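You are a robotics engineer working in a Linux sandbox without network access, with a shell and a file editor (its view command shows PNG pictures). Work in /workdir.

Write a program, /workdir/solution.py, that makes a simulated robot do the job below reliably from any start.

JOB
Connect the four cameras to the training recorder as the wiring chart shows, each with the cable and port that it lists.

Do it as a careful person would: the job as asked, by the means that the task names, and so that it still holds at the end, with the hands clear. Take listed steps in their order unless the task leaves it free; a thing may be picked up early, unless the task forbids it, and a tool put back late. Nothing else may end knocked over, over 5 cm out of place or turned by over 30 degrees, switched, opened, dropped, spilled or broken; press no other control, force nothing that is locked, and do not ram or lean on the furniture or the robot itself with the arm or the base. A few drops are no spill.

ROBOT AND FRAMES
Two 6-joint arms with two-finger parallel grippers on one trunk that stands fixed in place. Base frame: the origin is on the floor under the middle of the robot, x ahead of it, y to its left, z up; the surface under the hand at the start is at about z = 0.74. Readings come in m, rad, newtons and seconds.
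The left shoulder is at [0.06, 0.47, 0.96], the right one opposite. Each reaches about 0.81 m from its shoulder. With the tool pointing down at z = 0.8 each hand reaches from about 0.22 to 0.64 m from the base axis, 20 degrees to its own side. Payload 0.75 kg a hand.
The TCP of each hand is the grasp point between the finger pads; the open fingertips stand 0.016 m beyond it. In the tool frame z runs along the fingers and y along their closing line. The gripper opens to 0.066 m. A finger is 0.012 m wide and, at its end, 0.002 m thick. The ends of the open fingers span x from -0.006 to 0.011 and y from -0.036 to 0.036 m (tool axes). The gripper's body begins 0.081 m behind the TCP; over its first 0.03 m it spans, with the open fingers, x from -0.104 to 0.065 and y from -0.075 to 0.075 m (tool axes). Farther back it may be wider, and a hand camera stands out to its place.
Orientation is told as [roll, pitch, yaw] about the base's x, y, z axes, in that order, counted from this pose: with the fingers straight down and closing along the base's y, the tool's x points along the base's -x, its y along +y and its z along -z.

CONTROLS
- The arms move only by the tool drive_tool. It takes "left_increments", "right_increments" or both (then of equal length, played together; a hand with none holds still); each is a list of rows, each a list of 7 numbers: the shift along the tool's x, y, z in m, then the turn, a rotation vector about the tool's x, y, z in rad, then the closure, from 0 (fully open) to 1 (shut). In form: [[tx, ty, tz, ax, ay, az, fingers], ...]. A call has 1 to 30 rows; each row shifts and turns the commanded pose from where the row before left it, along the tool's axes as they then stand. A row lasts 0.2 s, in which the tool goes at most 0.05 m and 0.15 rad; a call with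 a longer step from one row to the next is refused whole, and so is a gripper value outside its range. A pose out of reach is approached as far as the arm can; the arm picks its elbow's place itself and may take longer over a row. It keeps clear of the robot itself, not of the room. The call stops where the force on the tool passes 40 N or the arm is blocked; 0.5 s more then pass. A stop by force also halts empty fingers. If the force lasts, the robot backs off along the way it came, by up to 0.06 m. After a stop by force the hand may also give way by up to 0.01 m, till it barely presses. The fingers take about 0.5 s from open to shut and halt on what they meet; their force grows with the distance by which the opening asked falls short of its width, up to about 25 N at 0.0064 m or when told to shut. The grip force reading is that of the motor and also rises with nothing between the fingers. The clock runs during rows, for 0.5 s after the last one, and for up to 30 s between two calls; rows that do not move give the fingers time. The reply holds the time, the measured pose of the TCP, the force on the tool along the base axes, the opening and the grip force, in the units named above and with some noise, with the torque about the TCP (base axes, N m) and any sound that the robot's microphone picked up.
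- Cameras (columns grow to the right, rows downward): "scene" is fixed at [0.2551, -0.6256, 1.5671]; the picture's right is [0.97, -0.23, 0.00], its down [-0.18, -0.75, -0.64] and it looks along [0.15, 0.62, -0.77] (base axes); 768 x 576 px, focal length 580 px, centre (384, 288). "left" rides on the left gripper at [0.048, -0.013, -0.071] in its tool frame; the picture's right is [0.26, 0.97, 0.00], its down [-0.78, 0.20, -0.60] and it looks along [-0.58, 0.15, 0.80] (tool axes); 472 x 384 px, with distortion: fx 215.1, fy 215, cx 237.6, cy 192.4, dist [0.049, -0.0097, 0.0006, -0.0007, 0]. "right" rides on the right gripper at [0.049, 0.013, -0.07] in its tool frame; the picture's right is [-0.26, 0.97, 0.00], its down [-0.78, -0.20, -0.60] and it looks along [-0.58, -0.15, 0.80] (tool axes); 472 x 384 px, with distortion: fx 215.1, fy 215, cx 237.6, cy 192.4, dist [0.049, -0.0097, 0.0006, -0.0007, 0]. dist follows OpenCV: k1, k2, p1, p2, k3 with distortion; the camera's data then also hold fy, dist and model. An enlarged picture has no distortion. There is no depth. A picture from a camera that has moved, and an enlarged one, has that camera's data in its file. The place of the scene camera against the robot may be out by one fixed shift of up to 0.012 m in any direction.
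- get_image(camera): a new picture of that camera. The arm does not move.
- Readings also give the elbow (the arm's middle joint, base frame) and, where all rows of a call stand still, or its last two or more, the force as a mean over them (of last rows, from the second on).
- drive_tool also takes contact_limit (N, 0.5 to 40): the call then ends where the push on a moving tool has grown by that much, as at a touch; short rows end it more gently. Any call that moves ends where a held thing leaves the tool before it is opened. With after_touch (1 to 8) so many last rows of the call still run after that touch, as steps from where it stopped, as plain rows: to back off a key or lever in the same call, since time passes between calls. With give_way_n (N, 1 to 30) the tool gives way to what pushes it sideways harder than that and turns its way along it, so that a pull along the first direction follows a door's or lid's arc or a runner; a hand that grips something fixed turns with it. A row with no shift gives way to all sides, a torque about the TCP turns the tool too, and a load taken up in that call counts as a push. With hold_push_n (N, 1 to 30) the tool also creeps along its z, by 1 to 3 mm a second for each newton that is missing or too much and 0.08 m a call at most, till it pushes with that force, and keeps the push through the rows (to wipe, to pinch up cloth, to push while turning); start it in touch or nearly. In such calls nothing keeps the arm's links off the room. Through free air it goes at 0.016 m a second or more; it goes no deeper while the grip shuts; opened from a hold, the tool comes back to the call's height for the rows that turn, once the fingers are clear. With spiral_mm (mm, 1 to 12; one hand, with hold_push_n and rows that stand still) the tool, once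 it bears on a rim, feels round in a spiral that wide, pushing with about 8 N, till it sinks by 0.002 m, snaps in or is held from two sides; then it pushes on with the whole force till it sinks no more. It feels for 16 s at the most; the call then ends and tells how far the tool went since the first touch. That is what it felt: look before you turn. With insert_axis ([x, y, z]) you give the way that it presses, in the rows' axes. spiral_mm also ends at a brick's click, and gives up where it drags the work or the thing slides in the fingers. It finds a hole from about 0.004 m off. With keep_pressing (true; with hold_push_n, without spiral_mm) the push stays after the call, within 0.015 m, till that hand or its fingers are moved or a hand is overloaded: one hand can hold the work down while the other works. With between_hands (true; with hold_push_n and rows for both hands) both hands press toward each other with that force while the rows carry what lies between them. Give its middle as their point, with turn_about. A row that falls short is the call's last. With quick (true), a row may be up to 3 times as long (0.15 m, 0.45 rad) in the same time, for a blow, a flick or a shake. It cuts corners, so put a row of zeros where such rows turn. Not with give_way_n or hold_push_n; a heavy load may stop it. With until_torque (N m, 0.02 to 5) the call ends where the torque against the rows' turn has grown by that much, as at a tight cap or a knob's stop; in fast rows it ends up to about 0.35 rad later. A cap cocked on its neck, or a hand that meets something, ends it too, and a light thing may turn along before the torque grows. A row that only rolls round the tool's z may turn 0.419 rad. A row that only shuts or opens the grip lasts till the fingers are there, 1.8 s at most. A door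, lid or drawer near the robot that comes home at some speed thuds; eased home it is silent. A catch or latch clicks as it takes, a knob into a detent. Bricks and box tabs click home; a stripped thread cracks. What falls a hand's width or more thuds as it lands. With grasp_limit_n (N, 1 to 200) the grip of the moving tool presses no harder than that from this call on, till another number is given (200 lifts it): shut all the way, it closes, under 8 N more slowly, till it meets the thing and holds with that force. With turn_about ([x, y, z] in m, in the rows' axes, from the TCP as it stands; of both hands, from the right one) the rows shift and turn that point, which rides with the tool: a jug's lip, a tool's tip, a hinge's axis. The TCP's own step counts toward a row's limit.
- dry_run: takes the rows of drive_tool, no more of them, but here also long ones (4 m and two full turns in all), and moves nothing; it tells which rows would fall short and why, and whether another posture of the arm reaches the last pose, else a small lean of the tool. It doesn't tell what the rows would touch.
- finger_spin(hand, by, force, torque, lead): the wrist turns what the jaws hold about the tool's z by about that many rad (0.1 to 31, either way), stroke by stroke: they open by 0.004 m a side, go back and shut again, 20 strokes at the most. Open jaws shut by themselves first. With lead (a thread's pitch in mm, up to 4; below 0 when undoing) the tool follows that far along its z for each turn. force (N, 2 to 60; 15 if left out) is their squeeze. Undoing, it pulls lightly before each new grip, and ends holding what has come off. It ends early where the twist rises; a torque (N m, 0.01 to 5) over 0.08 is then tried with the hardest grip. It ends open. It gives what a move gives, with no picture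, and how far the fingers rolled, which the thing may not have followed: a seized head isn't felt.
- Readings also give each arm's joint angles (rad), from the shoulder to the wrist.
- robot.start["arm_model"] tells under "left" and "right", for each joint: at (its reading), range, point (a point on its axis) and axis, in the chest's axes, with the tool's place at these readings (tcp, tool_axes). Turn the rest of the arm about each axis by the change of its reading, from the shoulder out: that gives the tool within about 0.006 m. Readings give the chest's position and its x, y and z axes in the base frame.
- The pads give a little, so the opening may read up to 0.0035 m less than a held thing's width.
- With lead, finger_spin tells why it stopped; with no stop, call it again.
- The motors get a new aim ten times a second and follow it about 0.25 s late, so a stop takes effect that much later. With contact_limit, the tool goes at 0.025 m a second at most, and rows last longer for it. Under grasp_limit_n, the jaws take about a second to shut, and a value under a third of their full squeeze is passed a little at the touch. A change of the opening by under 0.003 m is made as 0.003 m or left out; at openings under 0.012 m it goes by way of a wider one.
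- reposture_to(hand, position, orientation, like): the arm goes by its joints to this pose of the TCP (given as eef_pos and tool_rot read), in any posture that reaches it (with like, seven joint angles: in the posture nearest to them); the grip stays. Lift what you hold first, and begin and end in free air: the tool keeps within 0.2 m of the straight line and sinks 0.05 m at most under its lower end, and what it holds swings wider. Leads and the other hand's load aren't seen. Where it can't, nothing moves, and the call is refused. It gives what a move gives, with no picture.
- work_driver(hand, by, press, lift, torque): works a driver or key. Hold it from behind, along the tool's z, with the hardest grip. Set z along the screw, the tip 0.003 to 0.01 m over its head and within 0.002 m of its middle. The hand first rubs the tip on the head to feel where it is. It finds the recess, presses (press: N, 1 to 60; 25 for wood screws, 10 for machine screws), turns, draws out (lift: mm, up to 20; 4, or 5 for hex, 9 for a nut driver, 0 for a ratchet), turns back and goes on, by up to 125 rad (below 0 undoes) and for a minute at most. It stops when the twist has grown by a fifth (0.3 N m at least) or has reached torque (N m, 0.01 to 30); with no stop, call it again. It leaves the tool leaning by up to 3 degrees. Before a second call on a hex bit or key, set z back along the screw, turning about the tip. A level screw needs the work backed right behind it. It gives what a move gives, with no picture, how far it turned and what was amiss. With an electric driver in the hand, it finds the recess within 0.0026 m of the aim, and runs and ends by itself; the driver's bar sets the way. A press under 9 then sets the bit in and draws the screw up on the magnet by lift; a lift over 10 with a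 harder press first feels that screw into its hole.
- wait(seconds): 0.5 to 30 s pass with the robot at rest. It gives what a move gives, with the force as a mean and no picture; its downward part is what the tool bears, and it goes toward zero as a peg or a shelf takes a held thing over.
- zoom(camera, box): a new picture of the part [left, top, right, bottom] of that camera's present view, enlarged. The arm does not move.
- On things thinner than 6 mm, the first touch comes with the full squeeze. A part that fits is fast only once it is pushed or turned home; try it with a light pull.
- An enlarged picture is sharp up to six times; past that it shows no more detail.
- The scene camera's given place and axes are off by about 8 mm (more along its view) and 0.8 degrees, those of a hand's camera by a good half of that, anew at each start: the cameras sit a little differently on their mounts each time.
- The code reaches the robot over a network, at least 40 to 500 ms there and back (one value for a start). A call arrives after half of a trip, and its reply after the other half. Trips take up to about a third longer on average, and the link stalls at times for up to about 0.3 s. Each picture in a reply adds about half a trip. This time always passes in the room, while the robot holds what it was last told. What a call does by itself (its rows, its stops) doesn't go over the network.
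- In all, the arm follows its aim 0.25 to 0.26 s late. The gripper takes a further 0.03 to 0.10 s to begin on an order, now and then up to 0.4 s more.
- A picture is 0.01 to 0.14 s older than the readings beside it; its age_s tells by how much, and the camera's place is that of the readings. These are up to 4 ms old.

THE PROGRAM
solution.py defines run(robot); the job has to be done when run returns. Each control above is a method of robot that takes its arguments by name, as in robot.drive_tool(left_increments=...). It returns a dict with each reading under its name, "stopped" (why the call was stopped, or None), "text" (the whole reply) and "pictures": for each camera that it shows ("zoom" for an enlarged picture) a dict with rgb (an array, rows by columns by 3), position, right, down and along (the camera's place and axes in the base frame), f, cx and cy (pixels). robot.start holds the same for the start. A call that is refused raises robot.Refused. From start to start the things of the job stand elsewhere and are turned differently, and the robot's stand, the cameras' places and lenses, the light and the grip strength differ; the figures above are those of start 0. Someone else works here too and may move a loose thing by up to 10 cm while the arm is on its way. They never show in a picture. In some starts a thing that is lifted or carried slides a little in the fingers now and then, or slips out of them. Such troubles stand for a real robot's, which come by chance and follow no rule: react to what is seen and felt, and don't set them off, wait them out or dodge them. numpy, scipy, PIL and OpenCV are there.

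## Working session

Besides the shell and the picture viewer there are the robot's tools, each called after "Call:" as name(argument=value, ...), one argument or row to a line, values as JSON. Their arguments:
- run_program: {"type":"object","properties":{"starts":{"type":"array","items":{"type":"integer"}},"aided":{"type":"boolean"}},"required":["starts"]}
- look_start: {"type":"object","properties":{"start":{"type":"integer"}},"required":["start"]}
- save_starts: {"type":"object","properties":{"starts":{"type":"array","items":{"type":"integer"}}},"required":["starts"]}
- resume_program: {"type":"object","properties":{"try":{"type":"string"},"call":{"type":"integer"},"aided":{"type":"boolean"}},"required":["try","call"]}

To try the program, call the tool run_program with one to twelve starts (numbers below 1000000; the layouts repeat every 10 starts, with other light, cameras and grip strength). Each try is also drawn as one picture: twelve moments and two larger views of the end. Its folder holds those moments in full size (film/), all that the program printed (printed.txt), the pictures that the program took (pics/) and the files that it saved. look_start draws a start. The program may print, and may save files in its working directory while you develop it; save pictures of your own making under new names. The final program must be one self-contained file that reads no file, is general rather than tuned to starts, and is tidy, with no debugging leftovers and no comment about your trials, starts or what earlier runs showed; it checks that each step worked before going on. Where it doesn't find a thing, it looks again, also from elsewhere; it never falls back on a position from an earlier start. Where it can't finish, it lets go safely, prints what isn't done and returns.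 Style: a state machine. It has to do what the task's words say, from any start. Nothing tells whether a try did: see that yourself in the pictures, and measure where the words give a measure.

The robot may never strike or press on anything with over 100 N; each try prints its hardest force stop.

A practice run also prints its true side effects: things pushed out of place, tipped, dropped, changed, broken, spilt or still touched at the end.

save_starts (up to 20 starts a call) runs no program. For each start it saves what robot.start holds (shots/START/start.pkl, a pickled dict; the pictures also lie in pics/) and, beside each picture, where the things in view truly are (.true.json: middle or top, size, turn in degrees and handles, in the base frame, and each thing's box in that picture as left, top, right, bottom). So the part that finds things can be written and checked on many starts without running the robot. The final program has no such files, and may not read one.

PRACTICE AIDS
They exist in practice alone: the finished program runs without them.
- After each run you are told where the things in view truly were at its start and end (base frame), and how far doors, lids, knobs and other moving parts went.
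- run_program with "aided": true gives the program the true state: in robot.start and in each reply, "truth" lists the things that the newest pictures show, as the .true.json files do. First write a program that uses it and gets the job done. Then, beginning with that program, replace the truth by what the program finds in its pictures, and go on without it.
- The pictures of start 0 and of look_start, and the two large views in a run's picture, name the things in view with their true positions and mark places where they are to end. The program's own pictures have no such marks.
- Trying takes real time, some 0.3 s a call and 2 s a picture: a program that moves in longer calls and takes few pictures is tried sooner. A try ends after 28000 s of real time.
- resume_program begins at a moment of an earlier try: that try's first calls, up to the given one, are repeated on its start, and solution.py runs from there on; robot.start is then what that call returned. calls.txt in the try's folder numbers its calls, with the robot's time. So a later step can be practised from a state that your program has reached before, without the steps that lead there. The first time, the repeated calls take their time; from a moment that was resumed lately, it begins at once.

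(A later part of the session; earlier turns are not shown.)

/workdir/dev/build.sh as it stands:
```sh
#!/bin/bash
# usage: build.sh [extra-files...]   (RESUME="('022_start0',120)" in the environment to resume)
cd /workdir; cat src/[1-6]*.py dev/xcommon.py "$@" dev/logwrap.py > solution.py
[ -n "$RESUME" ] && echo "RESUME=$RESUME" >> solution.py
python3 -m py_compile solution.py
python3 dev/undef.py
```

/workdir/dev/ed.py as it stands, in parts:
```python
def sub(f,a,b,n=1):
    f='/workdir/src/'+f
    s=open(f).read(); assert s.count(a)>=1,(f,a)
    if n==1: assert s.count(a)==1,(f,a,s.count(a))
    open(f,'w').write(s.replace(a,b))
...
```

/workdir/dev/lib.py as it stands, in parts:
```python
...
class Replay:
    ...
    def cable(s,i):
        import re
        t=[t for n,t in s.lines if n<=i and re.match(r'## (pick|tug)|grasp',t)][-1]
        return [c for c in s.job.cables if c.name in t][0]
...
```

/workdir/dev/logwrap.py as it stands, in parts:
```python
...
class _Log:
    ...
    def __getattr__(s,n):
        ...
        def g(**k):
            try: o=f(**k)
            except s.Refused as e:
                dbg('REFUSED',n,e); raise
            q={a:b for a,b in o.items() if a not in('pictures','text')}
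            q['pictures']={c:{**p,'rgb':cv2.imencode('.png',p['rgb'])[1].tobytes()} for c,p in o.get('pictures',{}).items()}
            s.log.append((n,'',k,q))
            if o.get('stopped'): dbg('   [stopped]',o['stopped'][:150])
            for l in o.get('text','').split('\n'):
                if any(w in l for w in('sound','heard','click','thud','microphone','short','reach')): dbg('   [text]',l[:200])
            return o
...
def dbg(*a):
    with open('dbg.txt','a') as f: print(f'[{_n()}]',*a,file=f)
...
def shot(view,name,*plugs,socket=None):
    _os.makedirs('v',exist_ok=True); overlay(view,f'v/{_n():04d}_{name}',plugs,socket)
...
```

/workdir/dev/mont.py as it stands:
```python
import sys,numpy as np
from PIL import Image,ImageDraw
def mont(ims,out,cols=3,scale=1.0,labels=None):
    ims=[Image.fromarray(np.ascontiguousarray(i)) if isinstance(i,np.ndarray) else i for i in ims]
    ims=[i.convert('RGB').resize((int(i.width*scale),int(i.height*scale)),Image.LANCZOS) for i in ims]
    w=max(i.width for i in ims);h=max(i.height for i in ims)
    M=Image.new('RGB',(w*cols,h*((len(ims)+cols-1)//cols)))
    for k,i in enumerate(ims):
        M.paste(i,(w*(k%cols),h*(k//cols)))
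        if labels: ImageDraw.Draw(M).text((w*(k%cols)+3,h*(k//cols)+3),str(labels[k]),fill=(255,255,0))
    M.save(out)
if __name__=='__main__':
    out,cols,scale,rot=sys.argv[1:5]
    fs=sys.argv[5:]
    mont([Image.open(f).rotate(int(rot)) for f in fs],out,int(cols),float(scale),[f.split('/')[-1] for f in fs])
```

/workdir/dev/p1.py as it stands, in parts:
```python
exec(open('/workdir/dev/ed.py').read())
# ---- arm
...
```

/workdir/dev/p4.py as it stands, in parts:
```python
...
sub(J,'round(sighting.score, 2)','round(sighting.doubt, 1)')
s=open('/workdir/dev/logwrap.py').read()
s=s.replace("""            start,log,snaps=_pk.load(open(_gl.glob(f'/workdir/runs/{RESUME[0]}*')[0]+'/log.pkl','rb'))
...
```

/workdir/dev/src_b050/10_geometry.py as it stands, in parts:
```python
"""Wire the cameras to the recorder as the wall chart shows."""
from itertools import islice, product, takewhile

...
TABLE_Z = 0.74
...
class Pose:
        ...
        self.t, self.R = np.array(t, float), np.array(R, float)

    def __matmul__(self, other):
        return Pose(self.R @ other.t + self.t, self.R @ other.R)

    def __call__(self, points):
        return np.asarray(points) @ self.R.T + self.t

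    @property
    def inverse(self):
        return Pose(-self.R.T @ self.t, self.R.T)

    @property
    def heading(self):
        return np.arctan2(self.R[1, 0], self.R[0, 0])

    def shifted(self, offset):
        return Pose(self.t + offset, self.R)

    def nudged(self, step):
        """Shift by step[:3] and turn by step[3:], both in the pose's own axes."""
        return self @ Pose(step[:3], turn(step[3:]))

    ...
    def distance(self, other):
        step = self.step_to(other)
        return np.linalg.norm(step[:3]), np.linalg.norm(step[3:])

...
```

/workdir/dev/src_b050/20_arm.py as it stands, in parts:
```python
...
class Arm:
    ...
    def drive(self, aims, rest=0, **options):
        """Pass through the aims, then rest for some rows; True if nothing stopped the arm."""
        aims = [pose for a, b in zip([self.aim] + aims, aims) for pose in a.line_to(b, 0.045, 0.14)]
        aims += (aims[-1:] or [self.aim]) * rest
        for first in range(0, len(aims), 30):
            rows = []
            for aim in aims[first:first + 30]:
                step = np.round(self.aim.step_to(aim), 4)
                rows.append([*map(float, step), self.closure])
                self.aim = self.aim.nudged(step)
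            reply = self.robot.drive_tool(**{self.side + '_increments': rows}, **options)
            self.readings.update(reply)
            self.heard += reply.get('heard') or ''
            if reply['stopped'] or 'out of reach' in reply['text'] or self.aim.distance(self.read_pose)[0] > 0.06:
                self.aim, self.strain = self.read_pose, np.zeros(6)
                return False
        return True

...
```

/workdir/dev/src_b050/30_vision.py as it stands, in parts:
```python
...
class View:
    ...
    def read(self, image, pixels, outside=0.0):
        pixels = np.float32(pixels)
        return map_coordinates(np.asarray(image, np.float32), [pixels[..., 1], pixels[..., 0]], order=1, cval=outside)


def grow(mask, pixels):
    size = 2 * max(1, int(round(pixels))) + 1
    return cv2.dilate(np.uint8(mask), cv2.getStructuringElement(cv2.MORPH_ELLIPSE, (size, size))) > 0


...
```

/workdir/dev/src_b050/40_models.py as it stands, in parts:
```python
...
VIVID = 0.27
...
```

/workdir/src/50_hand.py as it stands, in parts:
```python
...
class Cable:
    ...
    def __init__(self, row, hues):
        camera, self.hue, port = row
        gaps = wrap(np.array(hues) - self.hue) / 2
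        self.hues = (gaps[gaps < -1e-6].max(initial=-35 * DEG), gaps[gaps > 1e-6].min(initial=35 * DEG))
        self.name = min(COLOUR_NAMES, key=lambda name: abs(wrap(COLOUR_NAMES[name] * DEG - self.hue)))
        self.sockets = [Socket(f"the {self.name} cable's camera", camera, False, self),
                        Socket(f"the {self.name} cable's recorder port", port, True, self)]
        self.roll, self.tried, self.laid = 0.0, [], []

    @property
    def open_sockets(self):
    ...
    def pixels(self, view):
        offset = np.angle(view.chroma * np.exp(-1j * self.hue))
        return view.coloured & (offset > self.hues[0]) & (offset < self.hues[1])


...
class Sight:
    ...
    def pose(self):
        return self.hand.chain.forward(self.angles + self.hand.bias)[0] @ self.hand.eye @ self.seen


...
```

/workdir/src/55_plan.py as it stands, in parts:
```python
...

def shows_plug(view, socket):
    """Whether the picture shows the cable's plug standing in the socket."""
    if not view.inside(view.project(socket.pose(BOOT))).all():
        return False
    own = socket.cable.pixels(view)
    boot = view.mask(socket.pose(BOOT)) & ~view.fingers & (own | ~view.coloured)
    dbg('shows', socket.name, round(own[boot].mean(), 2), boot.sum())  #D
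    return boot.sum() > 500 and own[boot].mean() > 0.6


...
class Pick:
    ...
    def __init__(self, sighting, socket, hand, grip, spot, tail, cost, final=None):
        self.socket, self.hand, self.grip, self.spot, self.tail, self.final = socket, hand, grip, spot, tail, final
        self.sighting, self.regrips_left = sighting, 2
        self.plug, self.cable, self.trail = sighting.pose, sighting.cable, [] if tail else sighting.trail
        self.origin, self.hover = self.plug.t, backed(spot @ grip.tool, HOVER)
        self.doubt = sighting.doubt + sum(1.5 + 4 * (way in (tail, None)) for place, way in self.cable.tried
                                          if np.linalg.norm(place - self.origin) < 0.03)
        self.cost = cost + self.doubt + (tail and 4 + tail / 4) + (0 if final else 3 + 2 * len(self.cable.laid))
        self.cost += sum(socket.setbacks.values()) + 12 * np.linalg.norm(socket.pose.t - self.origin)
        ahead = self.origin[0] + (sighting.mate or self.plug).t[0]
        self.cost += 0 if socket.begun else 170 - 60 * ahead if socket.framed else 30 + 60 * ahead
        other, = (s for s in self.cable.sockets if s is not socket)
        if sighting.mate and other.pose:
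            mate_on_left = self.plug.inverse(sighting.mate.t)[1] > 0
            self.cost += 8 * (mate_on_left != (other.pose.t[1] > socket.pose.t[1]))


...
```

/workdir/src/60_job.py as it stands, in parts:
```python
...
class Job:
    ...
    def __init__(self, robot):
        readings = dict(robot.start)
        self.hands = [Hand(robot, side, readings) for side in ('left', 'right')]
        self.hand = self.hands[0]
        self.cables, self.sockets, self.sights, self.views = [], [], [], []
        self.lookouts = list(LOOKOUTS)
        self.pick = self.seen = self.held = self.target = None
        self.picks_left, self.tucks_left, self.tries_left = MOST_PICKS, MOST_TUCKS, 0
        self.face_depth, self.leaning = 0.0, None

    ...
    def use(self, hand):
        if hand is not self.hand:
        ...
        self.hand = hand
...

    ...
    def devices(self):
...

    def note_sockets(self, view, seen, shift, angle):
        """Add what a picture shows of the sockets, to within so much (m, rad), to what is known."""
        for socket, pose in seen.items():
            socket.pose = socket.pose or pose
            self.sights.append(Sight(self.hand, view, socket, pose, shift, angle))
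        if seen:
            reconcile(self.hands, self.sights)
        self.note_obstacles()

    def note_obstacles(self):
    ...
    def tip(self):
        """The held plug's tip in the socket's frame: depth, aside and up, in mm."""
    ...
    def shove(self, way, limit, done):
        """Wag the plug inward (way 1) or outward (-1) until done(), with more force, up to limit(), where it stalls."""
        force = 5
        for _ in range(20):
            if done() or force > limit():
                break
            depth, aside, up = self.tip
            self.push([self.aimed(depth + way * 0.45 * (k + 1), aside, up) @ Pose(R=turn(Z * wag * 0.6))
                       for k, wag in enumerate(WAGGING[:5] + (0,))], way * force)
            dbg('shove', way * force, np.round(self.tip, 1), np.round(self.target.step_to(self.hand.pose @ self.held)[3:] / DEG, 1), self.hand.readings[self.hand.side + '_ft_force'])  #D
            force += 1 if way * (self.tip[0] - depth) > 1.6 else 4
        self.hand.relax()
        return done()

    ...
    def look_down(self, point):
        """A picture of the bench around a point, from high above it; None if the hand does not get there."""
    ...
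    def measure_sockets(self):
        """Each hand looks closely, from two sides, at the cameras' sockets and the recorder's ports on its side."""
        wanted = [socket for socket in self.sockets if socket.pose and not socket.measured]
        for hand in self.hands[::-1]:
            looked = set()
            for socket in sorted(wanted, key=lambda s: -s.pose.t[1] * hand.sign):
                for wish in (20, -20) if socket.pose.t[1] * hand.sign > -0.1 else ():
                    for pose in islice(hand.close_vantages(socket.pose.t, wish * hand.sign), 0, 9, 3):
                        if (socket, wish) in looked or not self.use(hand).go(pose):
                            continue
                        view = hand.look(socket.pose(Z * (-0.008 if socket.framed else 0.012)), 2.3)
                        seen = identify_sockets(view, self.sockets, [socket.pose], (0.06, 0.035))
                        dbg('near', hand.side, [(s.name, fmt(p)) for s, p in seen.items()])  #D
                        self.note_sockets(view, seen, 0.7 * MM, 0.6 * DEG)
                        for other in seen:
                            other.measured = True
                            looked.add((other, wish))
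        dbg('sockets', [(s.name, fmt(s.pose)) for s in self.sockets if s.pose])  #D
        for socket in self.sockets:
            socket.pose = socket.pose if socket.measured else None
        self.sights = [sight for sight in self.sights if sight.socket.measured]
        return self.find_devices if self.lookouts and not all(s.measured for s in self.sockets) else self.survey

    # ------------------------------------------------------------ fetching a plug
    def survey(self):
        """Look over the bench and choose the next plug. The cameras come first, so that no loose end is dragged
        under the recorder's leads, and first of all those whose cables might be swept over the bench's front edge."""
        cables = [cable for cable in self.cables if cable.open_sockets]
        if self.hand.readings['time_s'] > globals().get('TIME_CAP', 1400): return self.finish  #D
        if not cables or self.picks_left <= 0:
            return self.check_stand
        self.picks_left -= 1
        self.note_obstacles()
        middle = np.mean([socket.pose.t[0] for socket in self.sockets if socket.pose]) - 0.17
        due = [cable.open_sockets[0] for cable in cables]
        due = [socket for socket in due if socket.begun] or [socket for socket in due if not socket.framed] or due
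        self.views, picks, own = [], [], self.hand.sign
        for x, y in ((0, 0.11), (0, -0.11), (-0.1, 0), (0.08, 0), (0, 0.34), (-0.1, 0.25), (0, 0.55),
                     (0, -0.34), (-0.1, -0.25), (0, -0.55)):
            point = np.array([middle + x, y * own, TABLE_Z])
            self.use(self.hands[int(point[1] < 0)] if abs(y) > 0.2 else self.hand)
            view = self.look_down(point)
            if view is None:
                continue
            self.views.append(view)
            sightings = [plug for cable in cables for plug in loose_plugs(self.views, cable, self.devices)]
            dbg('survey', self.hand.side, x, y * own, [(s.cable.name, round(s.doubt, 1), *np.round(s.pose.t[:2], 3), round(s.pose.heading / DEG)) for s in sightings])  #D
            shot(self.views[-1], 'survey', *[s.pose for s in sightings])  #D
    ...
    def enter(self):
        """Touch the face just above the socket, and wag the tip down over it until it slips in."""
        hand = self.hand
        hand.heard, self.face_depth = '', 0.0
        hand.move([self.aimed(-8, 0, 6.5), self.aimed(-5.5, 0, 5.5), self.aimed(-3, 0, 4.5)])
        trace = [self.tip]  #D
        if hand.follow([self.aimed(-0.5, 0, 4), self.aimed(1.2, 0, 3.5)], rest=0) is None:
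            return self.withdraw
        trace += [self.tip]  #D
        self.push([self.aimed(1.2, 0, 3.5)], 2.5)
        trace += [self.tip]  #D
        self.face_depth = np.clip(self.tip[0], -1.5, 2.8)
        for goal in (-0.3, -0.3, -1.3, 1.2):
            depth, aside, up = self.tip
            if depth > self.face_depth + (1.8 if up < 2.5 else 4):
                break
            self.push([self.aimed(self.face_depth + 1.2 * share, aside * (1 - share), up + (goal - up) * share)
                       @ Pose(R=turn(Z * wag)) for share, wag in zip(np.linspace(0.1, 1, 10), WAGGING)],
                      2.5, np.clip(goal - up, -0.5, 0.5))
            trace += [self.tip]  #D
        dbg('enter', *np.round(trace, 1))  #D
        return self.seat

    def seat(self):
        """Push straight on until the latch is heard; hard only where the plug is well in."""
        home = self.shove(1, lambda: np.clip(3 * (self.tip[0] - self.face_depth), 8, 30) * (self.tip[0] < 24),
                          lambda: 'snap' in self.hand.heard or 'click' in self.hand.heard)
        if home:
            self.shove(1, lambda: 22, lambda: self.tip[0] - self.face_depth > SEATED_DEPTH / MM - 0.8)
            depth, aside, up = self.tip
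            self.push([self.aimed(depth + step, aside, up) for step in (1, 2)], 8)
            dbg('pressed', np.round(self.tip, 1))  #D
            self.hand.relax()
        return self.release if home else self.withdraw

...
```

```bash
cd /workdir && sed -n 1,260p src/40_models.py
```

```text
# ---------------------------------------------------------------- the fingers as seen

TIP_FRONT, TIP_BACK, TIP_Z = -2 * MM, 8 * MM, 16 * MM


def finger_corners(side, width, length):
    """A finger's wedge (tool frame): inner front, inner back, outer back and outer
    front corner at its end, then the same that far up."""
    end = np.array([[TIP_FRONT, 0, TIP_Z], [TIP_BACK, 0, TIP_Z],
                    [TIP_BACK, 1.8 * MM, TIP_Z], [TIP_FRONT, 1.8 * MM, TIP_Z]])
    flare = np.array([[-0.331, 0.091, -1], [0.209, 0.091, -1], [0.209, 0.431, -1], [-0.331, 0.431, -1]])
    return (np.vstack([end, end + flare * length]) + Y * width / 2) * [1, side, 1]


def finger_model(width):
    def model(view, tool):
        lines = []
        for side in (1, -1):
            c = finger_corners(side, width, 22 * MM)
            lines += [(c[0], c[4], -X - side * Y), (c[0], c[1], Z - side * Y), (c[2], c[6], X + side * Y)]
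        points, normals, _ = straight_edges(view, tool, lines, np.zeros_like(view.fingers))
        return [Edges(points, normals, 80 * np.log(view.grey + 10), 10)]
    return model


# ---------------------------------------------------------------- plugs

# A plug's frame lies where its boot meets its clear nose: x to the nose, z to the latch.
BOOT_LENGTH, BOOT_WIDTH, BOOT_HEIGHT = 23.3 * MM, 13.85 * MM, 11 * MM
NOSE_LENGTH, CONE_LENGTH = 13.5 * MM, 10 * MM
CONE_END, BOOT_MIDDLE, NOSE_TIP = -X * (BOOT_LENGTH + CONE_LENGTH), -X * BOOT_LENGTH / 2, X * NOSE_LENGTH
LYING_Z = TABLE_Z + BOOT_HEIGHT / 2
VIVID = 0.27


def plug_solids():
    """Corner points of the boot, the cone behind it, the nose and a stub of cable."""
    signs = np.array([[a, b, c] for a in (1, -1) for b in (1, -1) for c in (1, -1)])
    arc = np.linspace(0, np.pi / 2, 5)
    octant = np.array([[np.cos(e) * np.cos(a), np.cos(e) * np.sin(a), np.sin(e)] for e in arc for a in arc])
    corner = np.array([BOOT_LENGTH, BOOT_WIDTH, BOOT_HEIGHT]) / 2 + (octant - 1) * 2 * MM
    boot = (corner[None] * signs[:, None]).reshape(-1, 3) - X * BOOT_LENGTH / 2
    nose = np.vstack([np.c_[np.full(4, x), signs[:4, 1:] * (np.array([5.87, 4.03]) - cut) * MM]
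                      for x, cut in ((0, 0), (NOSE_LENGTH - 0.9 * MM, 0), (NOSE_LENGTH, 0.9))])
    circle = np.linspace(0, 2 * np.pi, 24, endpoint=False)

    def round_part(*rings):
        return np.vstack([np.c_[np.full(24, x), r * np.cos(circle), r * np.sin(circle)] for x, r in rings])

    end = -BOOT_LENGTH - CONE_LENGTH
    return (boot, round_part((-BOOT_LENGTH, 4.78 * MM), (end, 3.4 * MM)), nose,
            round_part((end, 2.7 * MM), (end - 6 * MM, 2.7 * MM)))


BOOT, CONE, NOSE, STUB = plug_solids()
FEELER, BENDS = lattice(np.arange(-24, 0, 2), [-1.5, 0, 1.5], [0]) * MM, np.arange(-40, 41, 4) * DEG
FEELERS = np.array([FEELER @ turn(Z * bend).T for bend in BENDS])


def pitched(angle):
    """A plug's turn about the middle of its boot, nose down."""
    return Pose(BOOT_MIDDLE, turn(Y * angle)) @ Pose(-BOOT_MIDDLE)


def rolled(angle):
    """A plug's turn about its own length."""
    return Pose(R=turn(X * angle))


def rise_for(roll):
    """How much higher a plug lies for being rolled."""
    return -rolled(roll)(BOOT)[:, 2].min() - BOOT_HEIGHT / 2


def roll_of(plug):
    """How far a plug is rolled from lying flat."""
    return half_wrap(np.arctan2(plug.R[2, 1], plug.R[2, 2]))


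def silhouette(view, pose, solid, spacing=3.5):
    """Points around a convex solid's outline, with their outward picture normals."""
    pixels = view.project(pose(solid))
    first = cv2.convexHull(np.float32(pixels), clockwise=False, returnPoints=False)[:, 0]
    second = np.roll(first, -1)
    sides = pixels[second] - pixels[first]
    lengths = np.linalg.norm(sides, axis=1) + 1e-9
    starts = np.r_[0, np.cumsum(lengths)]
    marks = np.arange(0, starts[-1], max(spacing, starts[-1] / 200))
    k = np.searchsorted(starts, marks, 'right') - 1
    share = ((marks - starts[k]) / lengths[k])[:, None]
    return solid[first[k]] * (1 - share) + solid[second[k]] * share, unit(sides[k])[:, ::-1] * [1, -1]


def plug_model(cable, hidden, with_nose=True):
    def model(view, pose):
        tint = -np.real(view.chroma * np.exp(-1j * cable.hue))
        boot, cone, nose, stub = (view.mask(pose(solid)) for solid in (BOOT, CONE, NOSE, STUB))
        from_behind = pose.inverse(view.camera.t)[0] < 0
        parts = [(BOOT, cone if from_behind else cone | nose, tint, 4), (CONE, boot | stub, tint, 4)]
        if with_nose:
            parts.append((NOSE, boot | view.fingers, view.grey, 2.5))
        groups = []
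        for solid, others, image, least in parts:
            points, normals = silhouette(view, pose, solid)
            pixels = view.project(pose(points))
            seen = view.inside(pixels) & (view.read(grow(others | hidden, 2), pixels, 1) < 0.5)
            groups.append(Edges(points[seen], normals[seen], image, least, either_way=solid is NOSE))
        return groups
    return model


def plug_evidence(view, cable):
    """1 where the cable's colour shows, -1 where it does not, less where something may hide it."""
    evidence = np.where(cable.pixels(view), 1.0, np.where(view.coloured, -0.3, -1.0))
    return np.float32(np.where(view.fingers, 0, evidence))


def match_plug(view, evidence, pose, shift):
    """Slide the plug's outline over the evidence by up to shift (m): the best score
    (1 is perfect) and the pose there."""
    scale = view.scale(pose.t)
    shrink = min(1.0, 1500 / scale)
    solids = [view.project(pose(solid)) * shrink for solid in (BOOT, CONE, STUB, NOSE)]
    rim, slide = max(2, int(3 * MM * scale * shrink)), int(shift * scale * shrink) + 1
    corner = np.floor(np.vstack(solids).min(0)) - rim
    size = np.int32(np.vstack(solids).max(0) - corner) + rim + 2
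    if size.max() > 400:
        return -1.0, pose
    masks = []
    for pixels in solids:
        masks.append(np.zeros(size[::-1], np.uint8))
        cv2.fillConvexPoly(masks[-1], cv2.convexHull(np.int32((pixels - corner) * 16)), 1, shift=4)
    boot, cone, stub, nose = (mask > 0 for mask in masks)
    body = boot | cone | stub
    if pose.inverse(view.camera.t)[0] > 0:
        body &= ~nose
    around = (grow(boot | cone, rim) | nose) & ~body & ~grow(stub, 1)
    template = np.float32(body / max(body.sum(), 1) - around / max(around.sum(), 1)) / 2
    warp = np.c_[np.eye(2) * shrink, slide - corner]
    window = cv2.warpAffine(evidence, warp, tuple(map(int, size + 2 * slide)))
    _, score, _, best = cv2.minMaxLoc(cv2.matchTemplate(window, template, cv2.TM_CCORR))
    return score, pose.shifted(view.camera.R[:, :2] @ (np.array(best) - slide) / (shrink * scale))


def best_heading(view, evidence, middle, headings, shift):
    """The score and pose of the lying plug that best matches around a boot's middle."""
    score, pose = max((match_plug(view, evidence, level(middle, heading) @ Pose(X * BOOT_LENGTH / 2), shift)
                       for heading in headings), key=lambda match: match[0])
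    return score, Pose(view.hit(view.project(pose.t), middle, Z), pose.R)


def trace_cable(view, evidence, plug, length):
    """Poses on the cable behind a lying plug, a centimetre apart and facing the way to the plug.
    The trace passes under other cables, and keeps off the way it has come."""
    poses, sure = [plug @ Pose(CONE_END)], 1
    while len(poses) <= min(length, sure + 4):
        points = poses[-1](FEELERS)
        found = view.read(evidence, view.project(points), -1)
        if len(poses) > 6:
            found = np.where(cKDTree([pose.t for pose in poses[:-4]]).query(points)[0] < 5 * MM, np.minimum(found, 0), found)
        scores = found.mean(1) - 0.2 * np.abs(BENDS)
        if scores.max() < -0.6:
            break
        poses.append(poses[-1] @ level([0, 0, 0], BENDS[scores.argmax()]) @ Pose(-X * 0.01))
        sure = len(poses) if scores.max() > 0.1 else sure
    return poses[:sure]


def find_cable(view, cable, spot, reach):
    """The pose of a stretch of cable within reach to either side of a spot, or None."""
    evidence, stretch = plug_evidence(view, cable), (FEELER + X * 0.013) * [1, 1.5, 1]
    ways = [(spot @ level(Y * aside, bend), 10 * abs(aside) + 0.2 * abs(bend))
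            for aside in np.arange(-reach, reach, 0.7 * MM) for bend in np.arange(-24, 25, 6) * DEG]
    score, way = max(((view.read(evidence, view.project(way(stretch)), -1).mean() - doubt, way)
                      for way, doubt in ways), key=lambda match: match[0])
    return way if score > 0.3 else None


def find_plugs(view, cable):
    """The lying plugs of a cable, as (score, pose)."""
    evidence = plug_evidence(view, cable)
    coloured = cv2.morphologyEx(np.uint8(evidence > 0), cv2.MORPH_CLOSE, np.ones((3, 3)))
    thickness = cv2.distanceTransform(coloured, cv2.DIST_L2, 5)
    peaks = np.argwhere((thickness > 2.5) & (thickness >= cv2.dilate(thickness, np.ones((7, 7)))))
    tried, plugs = [], []
    for row, column in sorted(peaks, key=lambda peak: -thickness[tuple(peak)]):
        middle = view.hit([column, row], Z * LYING_Z, Z)
        if not 4.2 * MM < thickness[row, column] / view.scale(middle) < 13 * MM or len(tried) > 9:
            continue
        vivid = np.median(view.saturation[max(row - 3, 0):row + 4, max(column - 3, 0):column + 4]) > VIVID
        if vivid and all(np.linalg.norm(middle - other) > 13 * MM for other in tried):
            tried.append(middle)
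            _, rough = best_heading(view, evidence, middle, np.arange(0, 360, 20) * DEG, 7 * MM)
            for heading in (rough.heading, rough.heading + np.pi):
                score, pose = best_heading(view, evidence, rough(BOOT_MIDDLE), heading + np.arange(-12, 13, 4) * DEG, 5 * MM)
                plugs.append((score - 0.04 * (5 - len(trace_cable(view, evidence, pose, 4))), pose))
    plugs.sort(key=lambda plug: -plug[0])
    return [(score, pose) for k, (score, pose) in enumerate(plugs) if score > 0.5
            and all(np.linalg.norm(pose(BOOT_MIDDLE) - other(BOOT_MIDDLE)) > 12 * MM for _, other in plugs[:k])]


def fit_plug(view, cable, rough, shift, span, earlier=None):
    """Measure a loose plug within shift (m) and span (degrees) of a rough pose. It may be rolled, or rest on cables;
    an earlier measurement of it is one more guess."""
    def fitted(pose):
        return fit_edges(view, model, pose, [0.01] * 3 + [0.2, 0.08, 0.2], (10, 7, 5, 3, 2, 2))

    evidence, model, best = plug_evidence(view, cable), plug_model(cable, view.fingers), Fit(rough)
    for rise, pitch in ((0, 0), (7, 0), (7, 0.25), (7, -0.25), (16, 0), (16, 0.3), (28, 0), (-7, 0)):
        middle = view.hit(view.project(rough(BOOT_MIDDLE)), rough.t + Z * rise * MM, Z)
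        score, pose = best_heading(view, evidence, middle, rough.heading + np.arange(-span, span + 1, 4) * DEG, shift)
        for roll in (0, 35, -35, 80) if score > 0.45 else ():
            fit = fitted(pose @ pitched(pitch) @ rolled(roll * DEG))
            best = fit if fit.count > 1.07 * best.count else best
        if best.share > 0.7:
            break
    if earlier and np.linalg.norm(earlier.t - rough.t) < 0.06:
        score, pose = match_plug(view, evidence, earlier, max(shift, 0.01))
        best = max([best] + [fitted(pose)] * (score > 0.45), key=lambda fit: fit.count)
    return best


# ---------------------------------------------------------------- sockets

# A socket's frame lies in the middle of its mouth: x into it, z up.
HOLE, RIM, FRAME = np.array([12.9, 9.05]) * MM, 0.84 * MM, np.array([19.7, 18.15]) * MM
SOCKET_Z = TABLE_Z + 32 * MM


def rectangle(size, way=1):
    """The sides of a rectangle around a socket, as lines that face outward (way 1) or inward."""
    w, h = size / 2
    corners = np.array([[0, w, h], [0, -w, h], [0, -w, -h], [0, w, -h]])
    return [(corners[i], corners[(i + 1) % 4], way * out) for i, out in enumerate((Z, -Y, -Z, Y))]


def socket_model(framed, hidden):
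    def model(view, pose):
        points, normals, scale = straight_edges(view, pose, rectangle(HOLE + RIM), hidden)
        groups = [Edges(points, normals, view.grey, 2, twin=scale * RIM / 2)]
        if framed:
            points, normals, _ = straight_edges(view, pose, rectangle(FRAME, -1), hidden)
            groups.append(Edges(points, normals, view.grey, 4))
        return groups
    return model


def face_picture(view, pose, ys, zs, image=None, outside=0.0):
    """The face around a socket seen squarely; rows run down through zs, columns through ys."""
    y, z = np.meshgrid(ys, zs)
    pixels = view.project(pose(np.stack([0 * y, y, z], -1)))
    return view.read(view.grey if image is None else image, pixels, outside)


def masked_match(image, seen, template):
    """Normalised correlation over the seen pixels alone, and the share of the template that they cover."""
    def total(a, b):
        return cv2.matchTemplate(np.float32(a), np.float32(b), cv2.TM_CCORR).astype(float)

    image, ones = (image - image[seen].mean()) * seen if seen.any() else image * 0, np.ones_like(template)
```

```bash
cd /workdir && cat > /tmp/e.py <<'EOF'
exec(open('/workdir/dev/ed.py').read())
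sub(A,"""            if reply['stopped'] or 'out of reach' in reply['text'] or self.aim.distance(self.read_pose)[0] > 0.06:
""","""            fell_short = any(words in reply['text'] for words in ('out of reach', 'now the measured'))
            if reply['stopped'] or fell_short or self.aim.distance(self.read_pose)[0] > 0.06:
""")
sub(J,"self.face_depth, self.leaning = 0.0, None","self.face_depth, self.deepest, self.leaning = 0.0, 0.0, None")
sub(J,"""            force += 1 if way * (self.tip[0] - depth) > 1.6 else 4
""","""            force += 1 if way * (self.tip[0] - depth) > 1.6 else 4
            self.deepest = max(self.deepest, self.tip[0])
""")
sub(J,"hand.heard, self.face_depth = '', 0.0","hand.heard, self.face_depth, self.deepest = '', 0.0, 0.0")
sub(J,"""        \"\"\"Push straight on until the latch is heard; hard only where the plug is well in.\"\"\"""","""        \"\"\"Push straight on until the latch is heard, hard only where the plug is well in, and feel that it stays there.\"\"\"""")
sub(J,"self.shove(1, lambda: 22, lambda","self.shove(1, lambda: 13, lambda")
sub(J,"return self.release if home else self.withdraw","return self.release if home and self.tip[0] > self.deepest - 2 else self.withdraw")
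sub(J,"""        return self.find_devices if self.lookouts and not all(s.measured for s in self.sockets) else self.survey
""","""        if self.lookouts and not all(socket.measured for socket in self.sockets):
            return self.find_devices
        return self.sort_out if any(socket.measured for socket in self.sockets) else self.finish

    def sort_out(self):
        \"\"\"See which cables lie on top of others: a plug carried over a cable that lies on its own would hook round it.\"\"\"
        self.note_obstacles()
        for hand in self.hands[::-1]:
            self.use(hand)
            view = self.look_down(self.bench_middle + Y * 0.34 * hand.sign)
            shot(view, 'sort')  #D
            for upper, lower in permutations(self.cables, 2) if view else ():
                if crossings(view, upper, lower) or crossings(view, lower, upper): dbg('over', upper.name, lower.name, crossings(view, upper, lower))  #D
                if crossings(view, upper, lower) and not crossings(view, lower, upper):
                    upper.covers, lower.covered_by = True, upper
        if 'ONLY_SORT' in globals(): return None  #D
        return self.survey
""")
sub(J,"""        middle = np.mean([socket.pose.t[0] for socket in self.sockets if socket.pose]) - 0.17
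""","")
sub(J,"point = np.array([middle + x, y * own, TABLE_Z])","point = self.bench_middle + [x, y * own, 0]")
sub(J,"""    def note_sockets(self""","""    @property
    def bench_middle(self):
        \"\"\"The middle of the free bench before the devices.\"\"\"
        return np.array([np.mean([socket.pose.t[0] for socket in self.sockets if socket.pose]) - 0.17, 0, TABLE_Z])

    def note_sockets(self""")
sub(H,"""        self.roll, self.tried, self.laid = 0.0, [], []
""","""        self.roll, self.tried, self.laid = 0.0, [], []
        self.covers, self.covered_by = False, None
""")
sub(H,"""    @property
    def seats(self):""","""    @property
    def delay(self):
        \"\"\"The cost of beginning with this cable: high while a loose one lies on it, low if it lies on another.\"\"\"
        return 40 * bool(self.covered_by and not self.covered_by.seats) - 6 * self.covers

    @property
    def seats(self):""")
sub(P,"else 30 + 60 * ahead\n","else 30 + 60 * ahead + self.cable.delay\n")
sub(P,"def shows_plug(view, socket):","""def crossings(view, upper, lower):
    \"\"\"How often the picture shows the one cable passing over the other, which it cuts in pieces there.\"\"\"
    over, under = (cv2.morphologyEx(np.uint8(cable.pixels(view) & (view.saturation > VIVID) & ~view.fingers),
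                                    cv2.MORPH_OPEN, np.ones((3, 3))) for cable in (upper, lower))
    pieces = cv2.connectedComponents(under)[1]
    count, meetings = cv2.connectedComponents(np.uint8(grow(over, 5) & grow(under, 5)))
    return sum(len(set(pieces[meetings == k]) - {0}) > 1 for k in range(1, count))


def shows_plug(view, socket):""")
sub('10_geometry.py',"islice, product","islice, permutations, product")
s=open('/workdir/dev/logwrap.py').read()
s=s.replace("if any(w in l for w in('sound','heard','click','thud','microphone','short','reach')): dbg","if any(w in l for w in('sound','heard','click','thud','microphone','short','reach')) or (n=='drive_tool' and l.strip() and not l.startswith(('left','right','chest','time_s','stops so far','stopped in'))): dbg")
open('/workdir/dev/logwrap.py','w').write(s)
EOF
python3 /tmp/e.py; head -22 src/10_geometry.py; echo "ONLY_SORT=1" > dev/only.py; dev/build.sh dev/only.py
```

```text
"""Wire the cameras to the recorder as the wall chart shows."""
from itertools import islice, permutations, product, takewhile

import cv2
import numpy as np
from scipy.linalg import block_diag
from scipy.ndimage import gaussian_filter1d, map_coordinates
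from scipy.spatial import cKDTree
from scipy.spatial.transform import Rotation

MM = 1e-3
DEG = np.pi / 180
X, Y, Z = np.eye(3)
TABLE_Z = 0.74
FINGERS_DOWN = np.diag([-1.0, 1.0, -1.0])


# ---------------------------------------------------------------- geometry

def turn(vector):
    return cv2.Rodrigues(np.asarray(vector, float))[0]
```

Call:
run_program(
  starts=[140,141,142,143,144,146,148,149],
)

```text
start 140: the program ran to its end; ended at 101 s after 62 calls; force stops 0; side effects: none; picture: runs/054_start140/film.png
truly, at the start (base frame, m): red network cable middle [0.344, 0.314, 0.743]; red plug middle [0.255, 0.158, 0.745], turned 163.0 degrees; red plug middle [0.3, 0.13, 0.745], turned 163.0 degrees; green network cable middle [0.372, -0.231, 0.743]; green plug middle [0.349, -0.048, 0.745], turned -2.0 degrees; green plug middle [0.397, -0.049, 0.745], turned -2.0 degrees; orange network cable middle [0.412, 0.3, 0.745]; orange plug middle [0.391, 0.109, 0.745], turned 179.0 degrees; orange plug middle [0.431, 0.128, 0.745], turned 174.0 degrees; purple network cable middle [0.288, -0.235, 0.743]; purple plug middle [0.254, -0.055, 0.745], turned 4.0 degrees; purple plug middle [0.302, -0.051, 0.745], turned 4.0 degrees
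truly, at the end (base frame, m): red network cable middle [0.344, 0.314, 0.743]; red plug middle [0.255, 0.158, 0.745], turned 163.0 degrees; red plug middle [0.3, 0.13, 0.745], turned 163.0 degrees; green network cable middle [0.372, -0.231, 0.743]; green plug middle [0.349, -0.048, 0.745], turned -2.0 degrees; green plug middle [0.397, -0.049, 0.745], turned -2.0 degrees; orange network cable middle [0.412, 0.3, 0.745]; orange plug middle [0.391, 0.109, 0.745], turned 179.0 degrees; orange plug middle [0.431, 0.128, 0.745], turned 174.0 degrees; purple network cable middle [0.288, -0.235, 0.743]; purple plug middle [0.254, -0.055, 0.745], turned 4.0 degrees; purple plug middle [0.302, -0.051, 0.745], turned 4.0 degrees

start 141: the program ran to its end; ended at 122 s after 64 calls; force stops 0; side effects: none; picture: runs/054_start141/film.png
truly, at the start (base frame, m): red network cable middle [0.252, 0.33, 0.743]; red plug middle [0.213, 0.15, 0.745], turned 175.0 degrees; red plug middle [0.26, 0.146, 0.745], turned 175.0 degrees; green network cable middle [0.324, -0.177, 0.744]; green plug middle [0.292, 0.003, 0.745], turned 5.0 degrees; green plug middle [0.34, 0.008, 0.745], turned 2.0 degrees; orange network cable middle [0.307, 0.268, 0.743]; orange plug middle [0.305, 0.084, 0.745], turned -146.0 degrees; orange plug middle [0.345, 0.11, 0.745], turned -146.0 degrees; purple network cable middle [0.266, -0.307, 0.744]; purple plug middle [0.208, -0.122, 0.745], turned 12.0 degrees; purple plug middle [0.242, -0.141, 0.745], turned 23.0 degrees
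truly, at the end (base frame, m): red network cable middle [0.252, 0.33, 0.743]; red plug middle [0.213, 0.15, 0.745], turned 175.0 degrees; red plug middle [0.26, 0.146, 0.745], turned 175.0 degrees; green network cable middle [0.324, -0.177, 0.744]; green plug middle [0.292, 0.003, 0.745], turned 5.0 degrees; green plug middle [0.34, 0.008, 0.745], turned 2.0 degrees; orange network cable middle [0.307, 0.268, 0.743]; orange plug middle [0.305, 0.084, 0.745], turned -146.0 degrees; orange plug middle [0.345, 0.11, 0.745], turned -146.0 degrees; purple network cable middle [0.266, -0.307, 0.744]; purple plug middle [0.208, -0.122, 0.745], turned 12.0 degrees; purple plug middle [0.242, -0.141, 0.745], turned 23.0 degrees; teal t-shirt middle [0.321, -0.736, 0.786], its own corners (two of the hem, then the upper outer ends) [[0.364, -0.638, 0.742], [0.345, -0.67, 0.741], [0.281, -0.64, 0.771], [0.296, -0.64, 0.744]], the middle of its top edge [0.3, -0.795, 0.819], 12% lying open

start 142: the program ran to its end; ended at 137 s after 64 calls; force stops 0; side effects: none; picture: runs/054_start142/film.png
truly, at the start (base frame, m): red network cable middle [0.287, 0.318, 0.743]; red plug middle [0.202, 0.155, 0.745], turned 160.0 degrees; red plug middle [0.247, 0.139, 0.745], turned 160.0 degrees; green network cable middle [0.392, -0.261, 0.745]; green plug middle [0.335, -0.089, 0.745], turned 15.0 degrees; green plug middle [0.381, -0.077, 0.745], turned 15.0 degrees; orange network cable middle [0.422, 0.315, 0.745]; orange plug middle [0.409, 0.171, 0.753], turned 142.0 degrees; orange plug middle [0.411, 0.126, 0.746], turned 153.0 degrees; purple network cable middle [0.323, -0.303, 0.743]; purple plug middle [0.206, -0.161, 0.745], turned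 32.0 degrees; purple plug middle [0.246, -0.135, 0.745], turned 32.0 degrees
truly, at the end (base frame, m): red network cable middle [0.287, 0.318, 0.743]; red plug middle [0.202, 0.155, 0.745], turned 160.0 degrees; red plug middle [0.247, 0.139, 0.745], turned 160.0 degrees; green network cable middle [0.392, -0.261, 0.745]; green plug middle [0.335, -0.089, 0.745], turned 15.0 degrees; green plug middle [0.381, -0.077, 0.745], turned 15.0 degrees; orange network cable middle [0.422, 0.315, 0.745]; orange plug middle [0.409, 0.171, 0.753], turned 142.0 degrees; orange plug middle [0.411, 0.126, 0.746], turned 153.0 degrees; purple network cable middle [0.323, -0.303, 0.743]; purple plug middle [0.206, -0.161, 0.745], turned 32.0 degrees; purple plug middle [0.246, -0.135, 0.745], turned 32.0 degrees

start 143: the program ran to its end; ended at 117 s after 62 calls; force stops 0; side effects: none; picture: runs/054_start143/film.png
truly, at the start (base frame, m): red network cable middle [0.259, 0.229, 0.744]; red plug middle [0.221, 0.047, 0.745], turned 176.0 degrees; red plug middle [0.269, 0.046, 0.745], turned 177.0 degrees; green network cable middle [0.324, -0.207, 0.744]; green plug middle [0.359, -0.03, 0.745], turned -15.0 degrees; green plug middle [0.395, -0.035, 0.745], turned -19.0 degrees; orange network cable middle [0.335, 0.279, 0.744]; orange plug middle [0.394, 0.105, 0.745], turned -156.0 degrees; orange plug middle [0.437, 0.125, 0.745], turned -153.0 degrees; purple network cable middle [0.236, -0.256, 0.744]; purple plug middle [0.196, -0.071, 0.745], turned 8.0 degrees; purple plug middle [0.241, -0.078, 0.745], turned 7.0 degrees
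truly, at the end (base frame, m): red network cable middle [0.259, 0.229, 0.744]; red plug middle [0.221, 0.047, 0.745], turned 176.0 degrees; red plug middle [0.269, 0.046, 0.745], turned 177.0 degrees; green network cable middle [0.324, -0.207, 0.744]; green plug middle [0.359, -0.03, 0.745], turned -15.0 degrees; green plug middle [0.395, -0.035, 0.745], turned -19.0 degrees; orange network cable middle [0.335, 0.279, 0.744]; orange plug middle [0.394, 0.105, 0.745], turned -156.0 degrees; orange plug middle [0.437, 0.125, 0.745], turned -153.0 degrees; purple network cable middle [0.236, -0.256, 0.744]

start 144: the program ran to its end; ended at 118 s after 62 calls; force stops 0; side effects: none; picture: runs/054_start144/film.png
truly, at the start (base frame, m): red network cable middle [0.334, 0.234, 0.743]; red plug middle [0.247, 0.072, 0.745], turned 160.0 degrees; red plug middle [0.292, 0.055, 0.745], turned 160.0 degrees; green network cable middle [0.375, -0.237, 0.744]; green plug middle [0.406, -0.057, 0.745], turned -16.0 degrees; green plug middle [0.454, -0.069, 0.745], turned -18.0 degrees; orange network cable middle [0.483, 0.288, 0.805]; orange plug middle [0.391, 0.163, 0.746], turned 162.0 degrees; orange plug middle [0.436, 0.148, 0.746], turned 161.0 degrees; purple network cable middle [0.281, -0.269, 0.744]; purple plug middle [0.239, -0.085, 0.745], turned 7.0 degrees; purple plug middle [0.283, -0.091, 0.745], turned 5.0 degrees
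truly, at the end (base frame, m): red network cable middle [0.334, 0.234, 0.743]; red plug middle [0.247, 0.072, 0.745], turned 160.0 degrees; red plug middle [0.292, 0.055, 0.745], turned 160.0 degrees; green network cable middle [0.375, -0.237, 0.744]; green plug middle [0.406, -0.057, 0.745], turned -16.0 degrees; green plug middle [0.454, -0.069, 0.745], turned -18.0 degrees; orange network cable middle [0.483, 0.288, 0.805]; orange plug middle [0.391, 0.163, 0.746], turned 162.0 degrees; orange plug middle [0.436, 0.148, 0.746], turned 161.0 degrees; purple network cable middle [0.281, -0.269, 0.744]; purple plug middle [0.239, -0.085, 0.745], turned 7.0 degrees; purple plug middle [0.283, -0.091, 0.745], turned 5.0 degrees; teal t-shirt middle [0.321, -0.686, 0.786], its own corners (two of the hem, then the upper outer ends) [[0.364, -0.588, 0.742], [0.345, -0.62, 0.741], [0.281, -0.59, 0.771], [0.296, -0.59, 0.744]], the middle of its top edge [0.3, -0.745, 0.819], 12% lying open

start 146: the program ran to its end; ended at 141 s after 64 calls; force stops 0; side effects: none; picture: runs/054_start146/film.png
truly, at the start (base frame, m): red network cable middle [0.382, 0.337, 0.743]; red plug middle [0.28, 0.184, 0.745], turned 154.0 degrees; red plug middle [0.323, 0.163, 0.745], turned 154.0 degrees; green network cable middle [0.448, -0.232, 0.743]; green plug middle [0.385, -0.072, 0.745], turned 33.0 degrees; green plug middle [0.425, -0.046, 0.745], turned 33.0 degrees; orange network cable middle [0.317, 0.252, 0.746]; orange plug middle [0.392, 0.085, 0.745], turned -147.0 degrees; orange plug middle [0.432, 0.111, 0.745], turned -147.0 degrees; purple network cable middle [0.271, -0.175, 0.743]; purple plug middle [0.306, 0.006, 0.745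], turned -18.0 degrees; purple plug middle [0.351, -0.009, 0.745], turned -18.0 degrees
truly, at the end (base frame, m): red network cable middle [0.382, 0.337, 0.743]; red plug middle [0.28, 0.184, 0.745], turned 154.0 degrees; red plug middle [0.323, 0.163, 0.745], turned 154.0 degrees; green network cable middle [0.448, -0.232, 0.743]; green plug middle [0.385, -0.072, 0.745], turned 33.0 degrees; green plug middle [0.425, -0.046, 0.745], turned 33.0 degrees; orange network cable middle [0.317, 0.252, 0.746]; orange plug middle [0.392, 0.085, 0.745], turned -147.0 degrees; orange plug middle [0.432, 0.111, 0.745], turned -147.0 degrees; purple network cable middle [0.271, -0.175, 0.743]; purple plug middle [0.306, 0.006, 0.745], turned -18.0 degrees; purple plug middle [0.351, -0.009, 0.745], turned -18.0 degrees

start 148: the program ran to its end; ended at 110 s after 64 calls; force stops 0; side effects: none; picture: runs/054_start148/film.png
truly, at the start (base frame, m): red network cable middle [0.294, 0.218, 0.743]; red plug middle [0.194, 0.064, 0.745], turned 155.0 degrees; red plug middle [0.237, 0.043, 0.745], turned 155.0 degrees; green network cable middle [0.336, -0.179, 0.743]; green plug middle [0.314, 0.004, 0.745], turned -1.0 degrees; green plug middle [0.362, 0.003, 0.745], turned -1.0 degrees; orange network cable middle [0.419, 0.376, 0.744]; orange plug middle [0.373, 0.203, 0.745], turned 164.0 degrees; orange plug middle [0.419, 0.189, 0.745], turned 164.0 degrees; purple network cable middle [0.249, -0.245, 0.743]; purple plug middle [0.253, -0.061, 0.745], turned -9.0 degrees; purple plug middle [0.3, -0.068, 0.745], turned -9.0 degrees
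truly, at the end (base frame, m): red network cable middle [0.294, 0.218, 0.743]; red plug middle [0.194, 0.064, 0.745], turned 155.0 degrees; red plug middle [0.237, 0.043, 0.745], turned 155.0 degrees; green network cable middle [0.336, -0.179, 0.743]; green plug middle [0.314, 0.004, 0.745], turned -1.0 degrees; green plug middle [0.362, 0.003, 0.745], turned -1.0 degrees; orange network cable middle [0.419, 0.376, 0.744]; orange plug middle [0.373, 0.203, 0.745], turned 164.0 degrees; orange plug middle [0.419, 0.189, 0.745], turned 164.0 degrees; purple network cable middle [0.249, -0.245, 0.743]; purple plug middle [0.253, -0.061, 0.745], turned -9.0 degrees; purple plug middle [0.3, -0.068, 0.745], turned -9.0 degrees

start 149: the program ran to its end; ended at 163 s after 84 calls; force stops 0; side effects: none; picture: runs/054_start149/film.png
truly, at the start (base frame, m): red network cable middle [0.222, 0.334, 0.744]; red plug middle [0.184, 0.15, 0.745], turned 177.0 degrees; red plug middle [0.227, 0.156, 0.745], turned 173.0 degrees; green network cable middle [0.388, -0.323, 0.743]; green plug middle [0.375, -0.149, 0.745], turned 12.0 degrees; green plug middle [0.422, -0.139, 0.745], turned 12.0 degrees; orange network cable middle [0.32, 0.281, 0.744]; orange plug middle [0.38, 0.107, 0.745], turned -156.0 degrees; orange plug middle [0.422, 0.128, 0.745], turned -152.0 degrees; purple network cable middle [0.282, -0.201, 0.743]; purple plug middle [0.291, -0.017, 0.745], turned -10.0 degrees; purple plug middle [0.338, -0.026, 0.745], turned -10.0 degrees
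truly, at the end (base frame, m): red network cable middle [0.222, 0.334, 0.744]; red plug middle [0.184, 0.15, 0.745], turned 177.0 degrees; red plug middle [0.227, 0.156, 0.745], turned 173.0 degrees; green network cable middle [0.388, -0.323, 0.743]; green plug middle [0.375, -0.149, 0.745], turned 12.0 degrees; green plug middle [0.422, -0.139, 0.745], turned 12.0 degrees; orange network cable middle [0.32, 0.281, 0.744]; orange plug middle [0.38, 0.107, 0.745], turned -156.0 degrees; orange plug middle [0.422, 0.128, 0.745], turned -152.0 degrees; purple network cable middle [0.282, -0.201, 0.743]; purple plug middle [0.291, -0.017, 0.745], turned -10.0 degrees; purple plug middle [0.338, -0.026, 0.745], turned -10.0 degrees
```

```bash
cd /workdir && for d in runs/054*; do echo $(basename $d) $(grep " over " $d/dbg.txt | cut -d' ' -f3- | tr '\n' ';') $(grep -c text $d/dbg.txt); done; python3 dev/mont.py /tmp/m.png 4 0.5 0 $(ls runs/054*/v/*sort*)
```

```text
054_start140 orange red 2;red orange 0; 0
054_start141 purple green 1;green purple 0; 0
054_start142 green purple 1;purple green 0; 0
054_start143 purple green 0;green purple 1;orange red 1;red orange 1; 0
054_start144 purple green 0;green purple 1; 0
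054_start146 orange red 4;red orange 0; 0
054_start148 0
054_start149 orange red 1;red orange 1; 0
```

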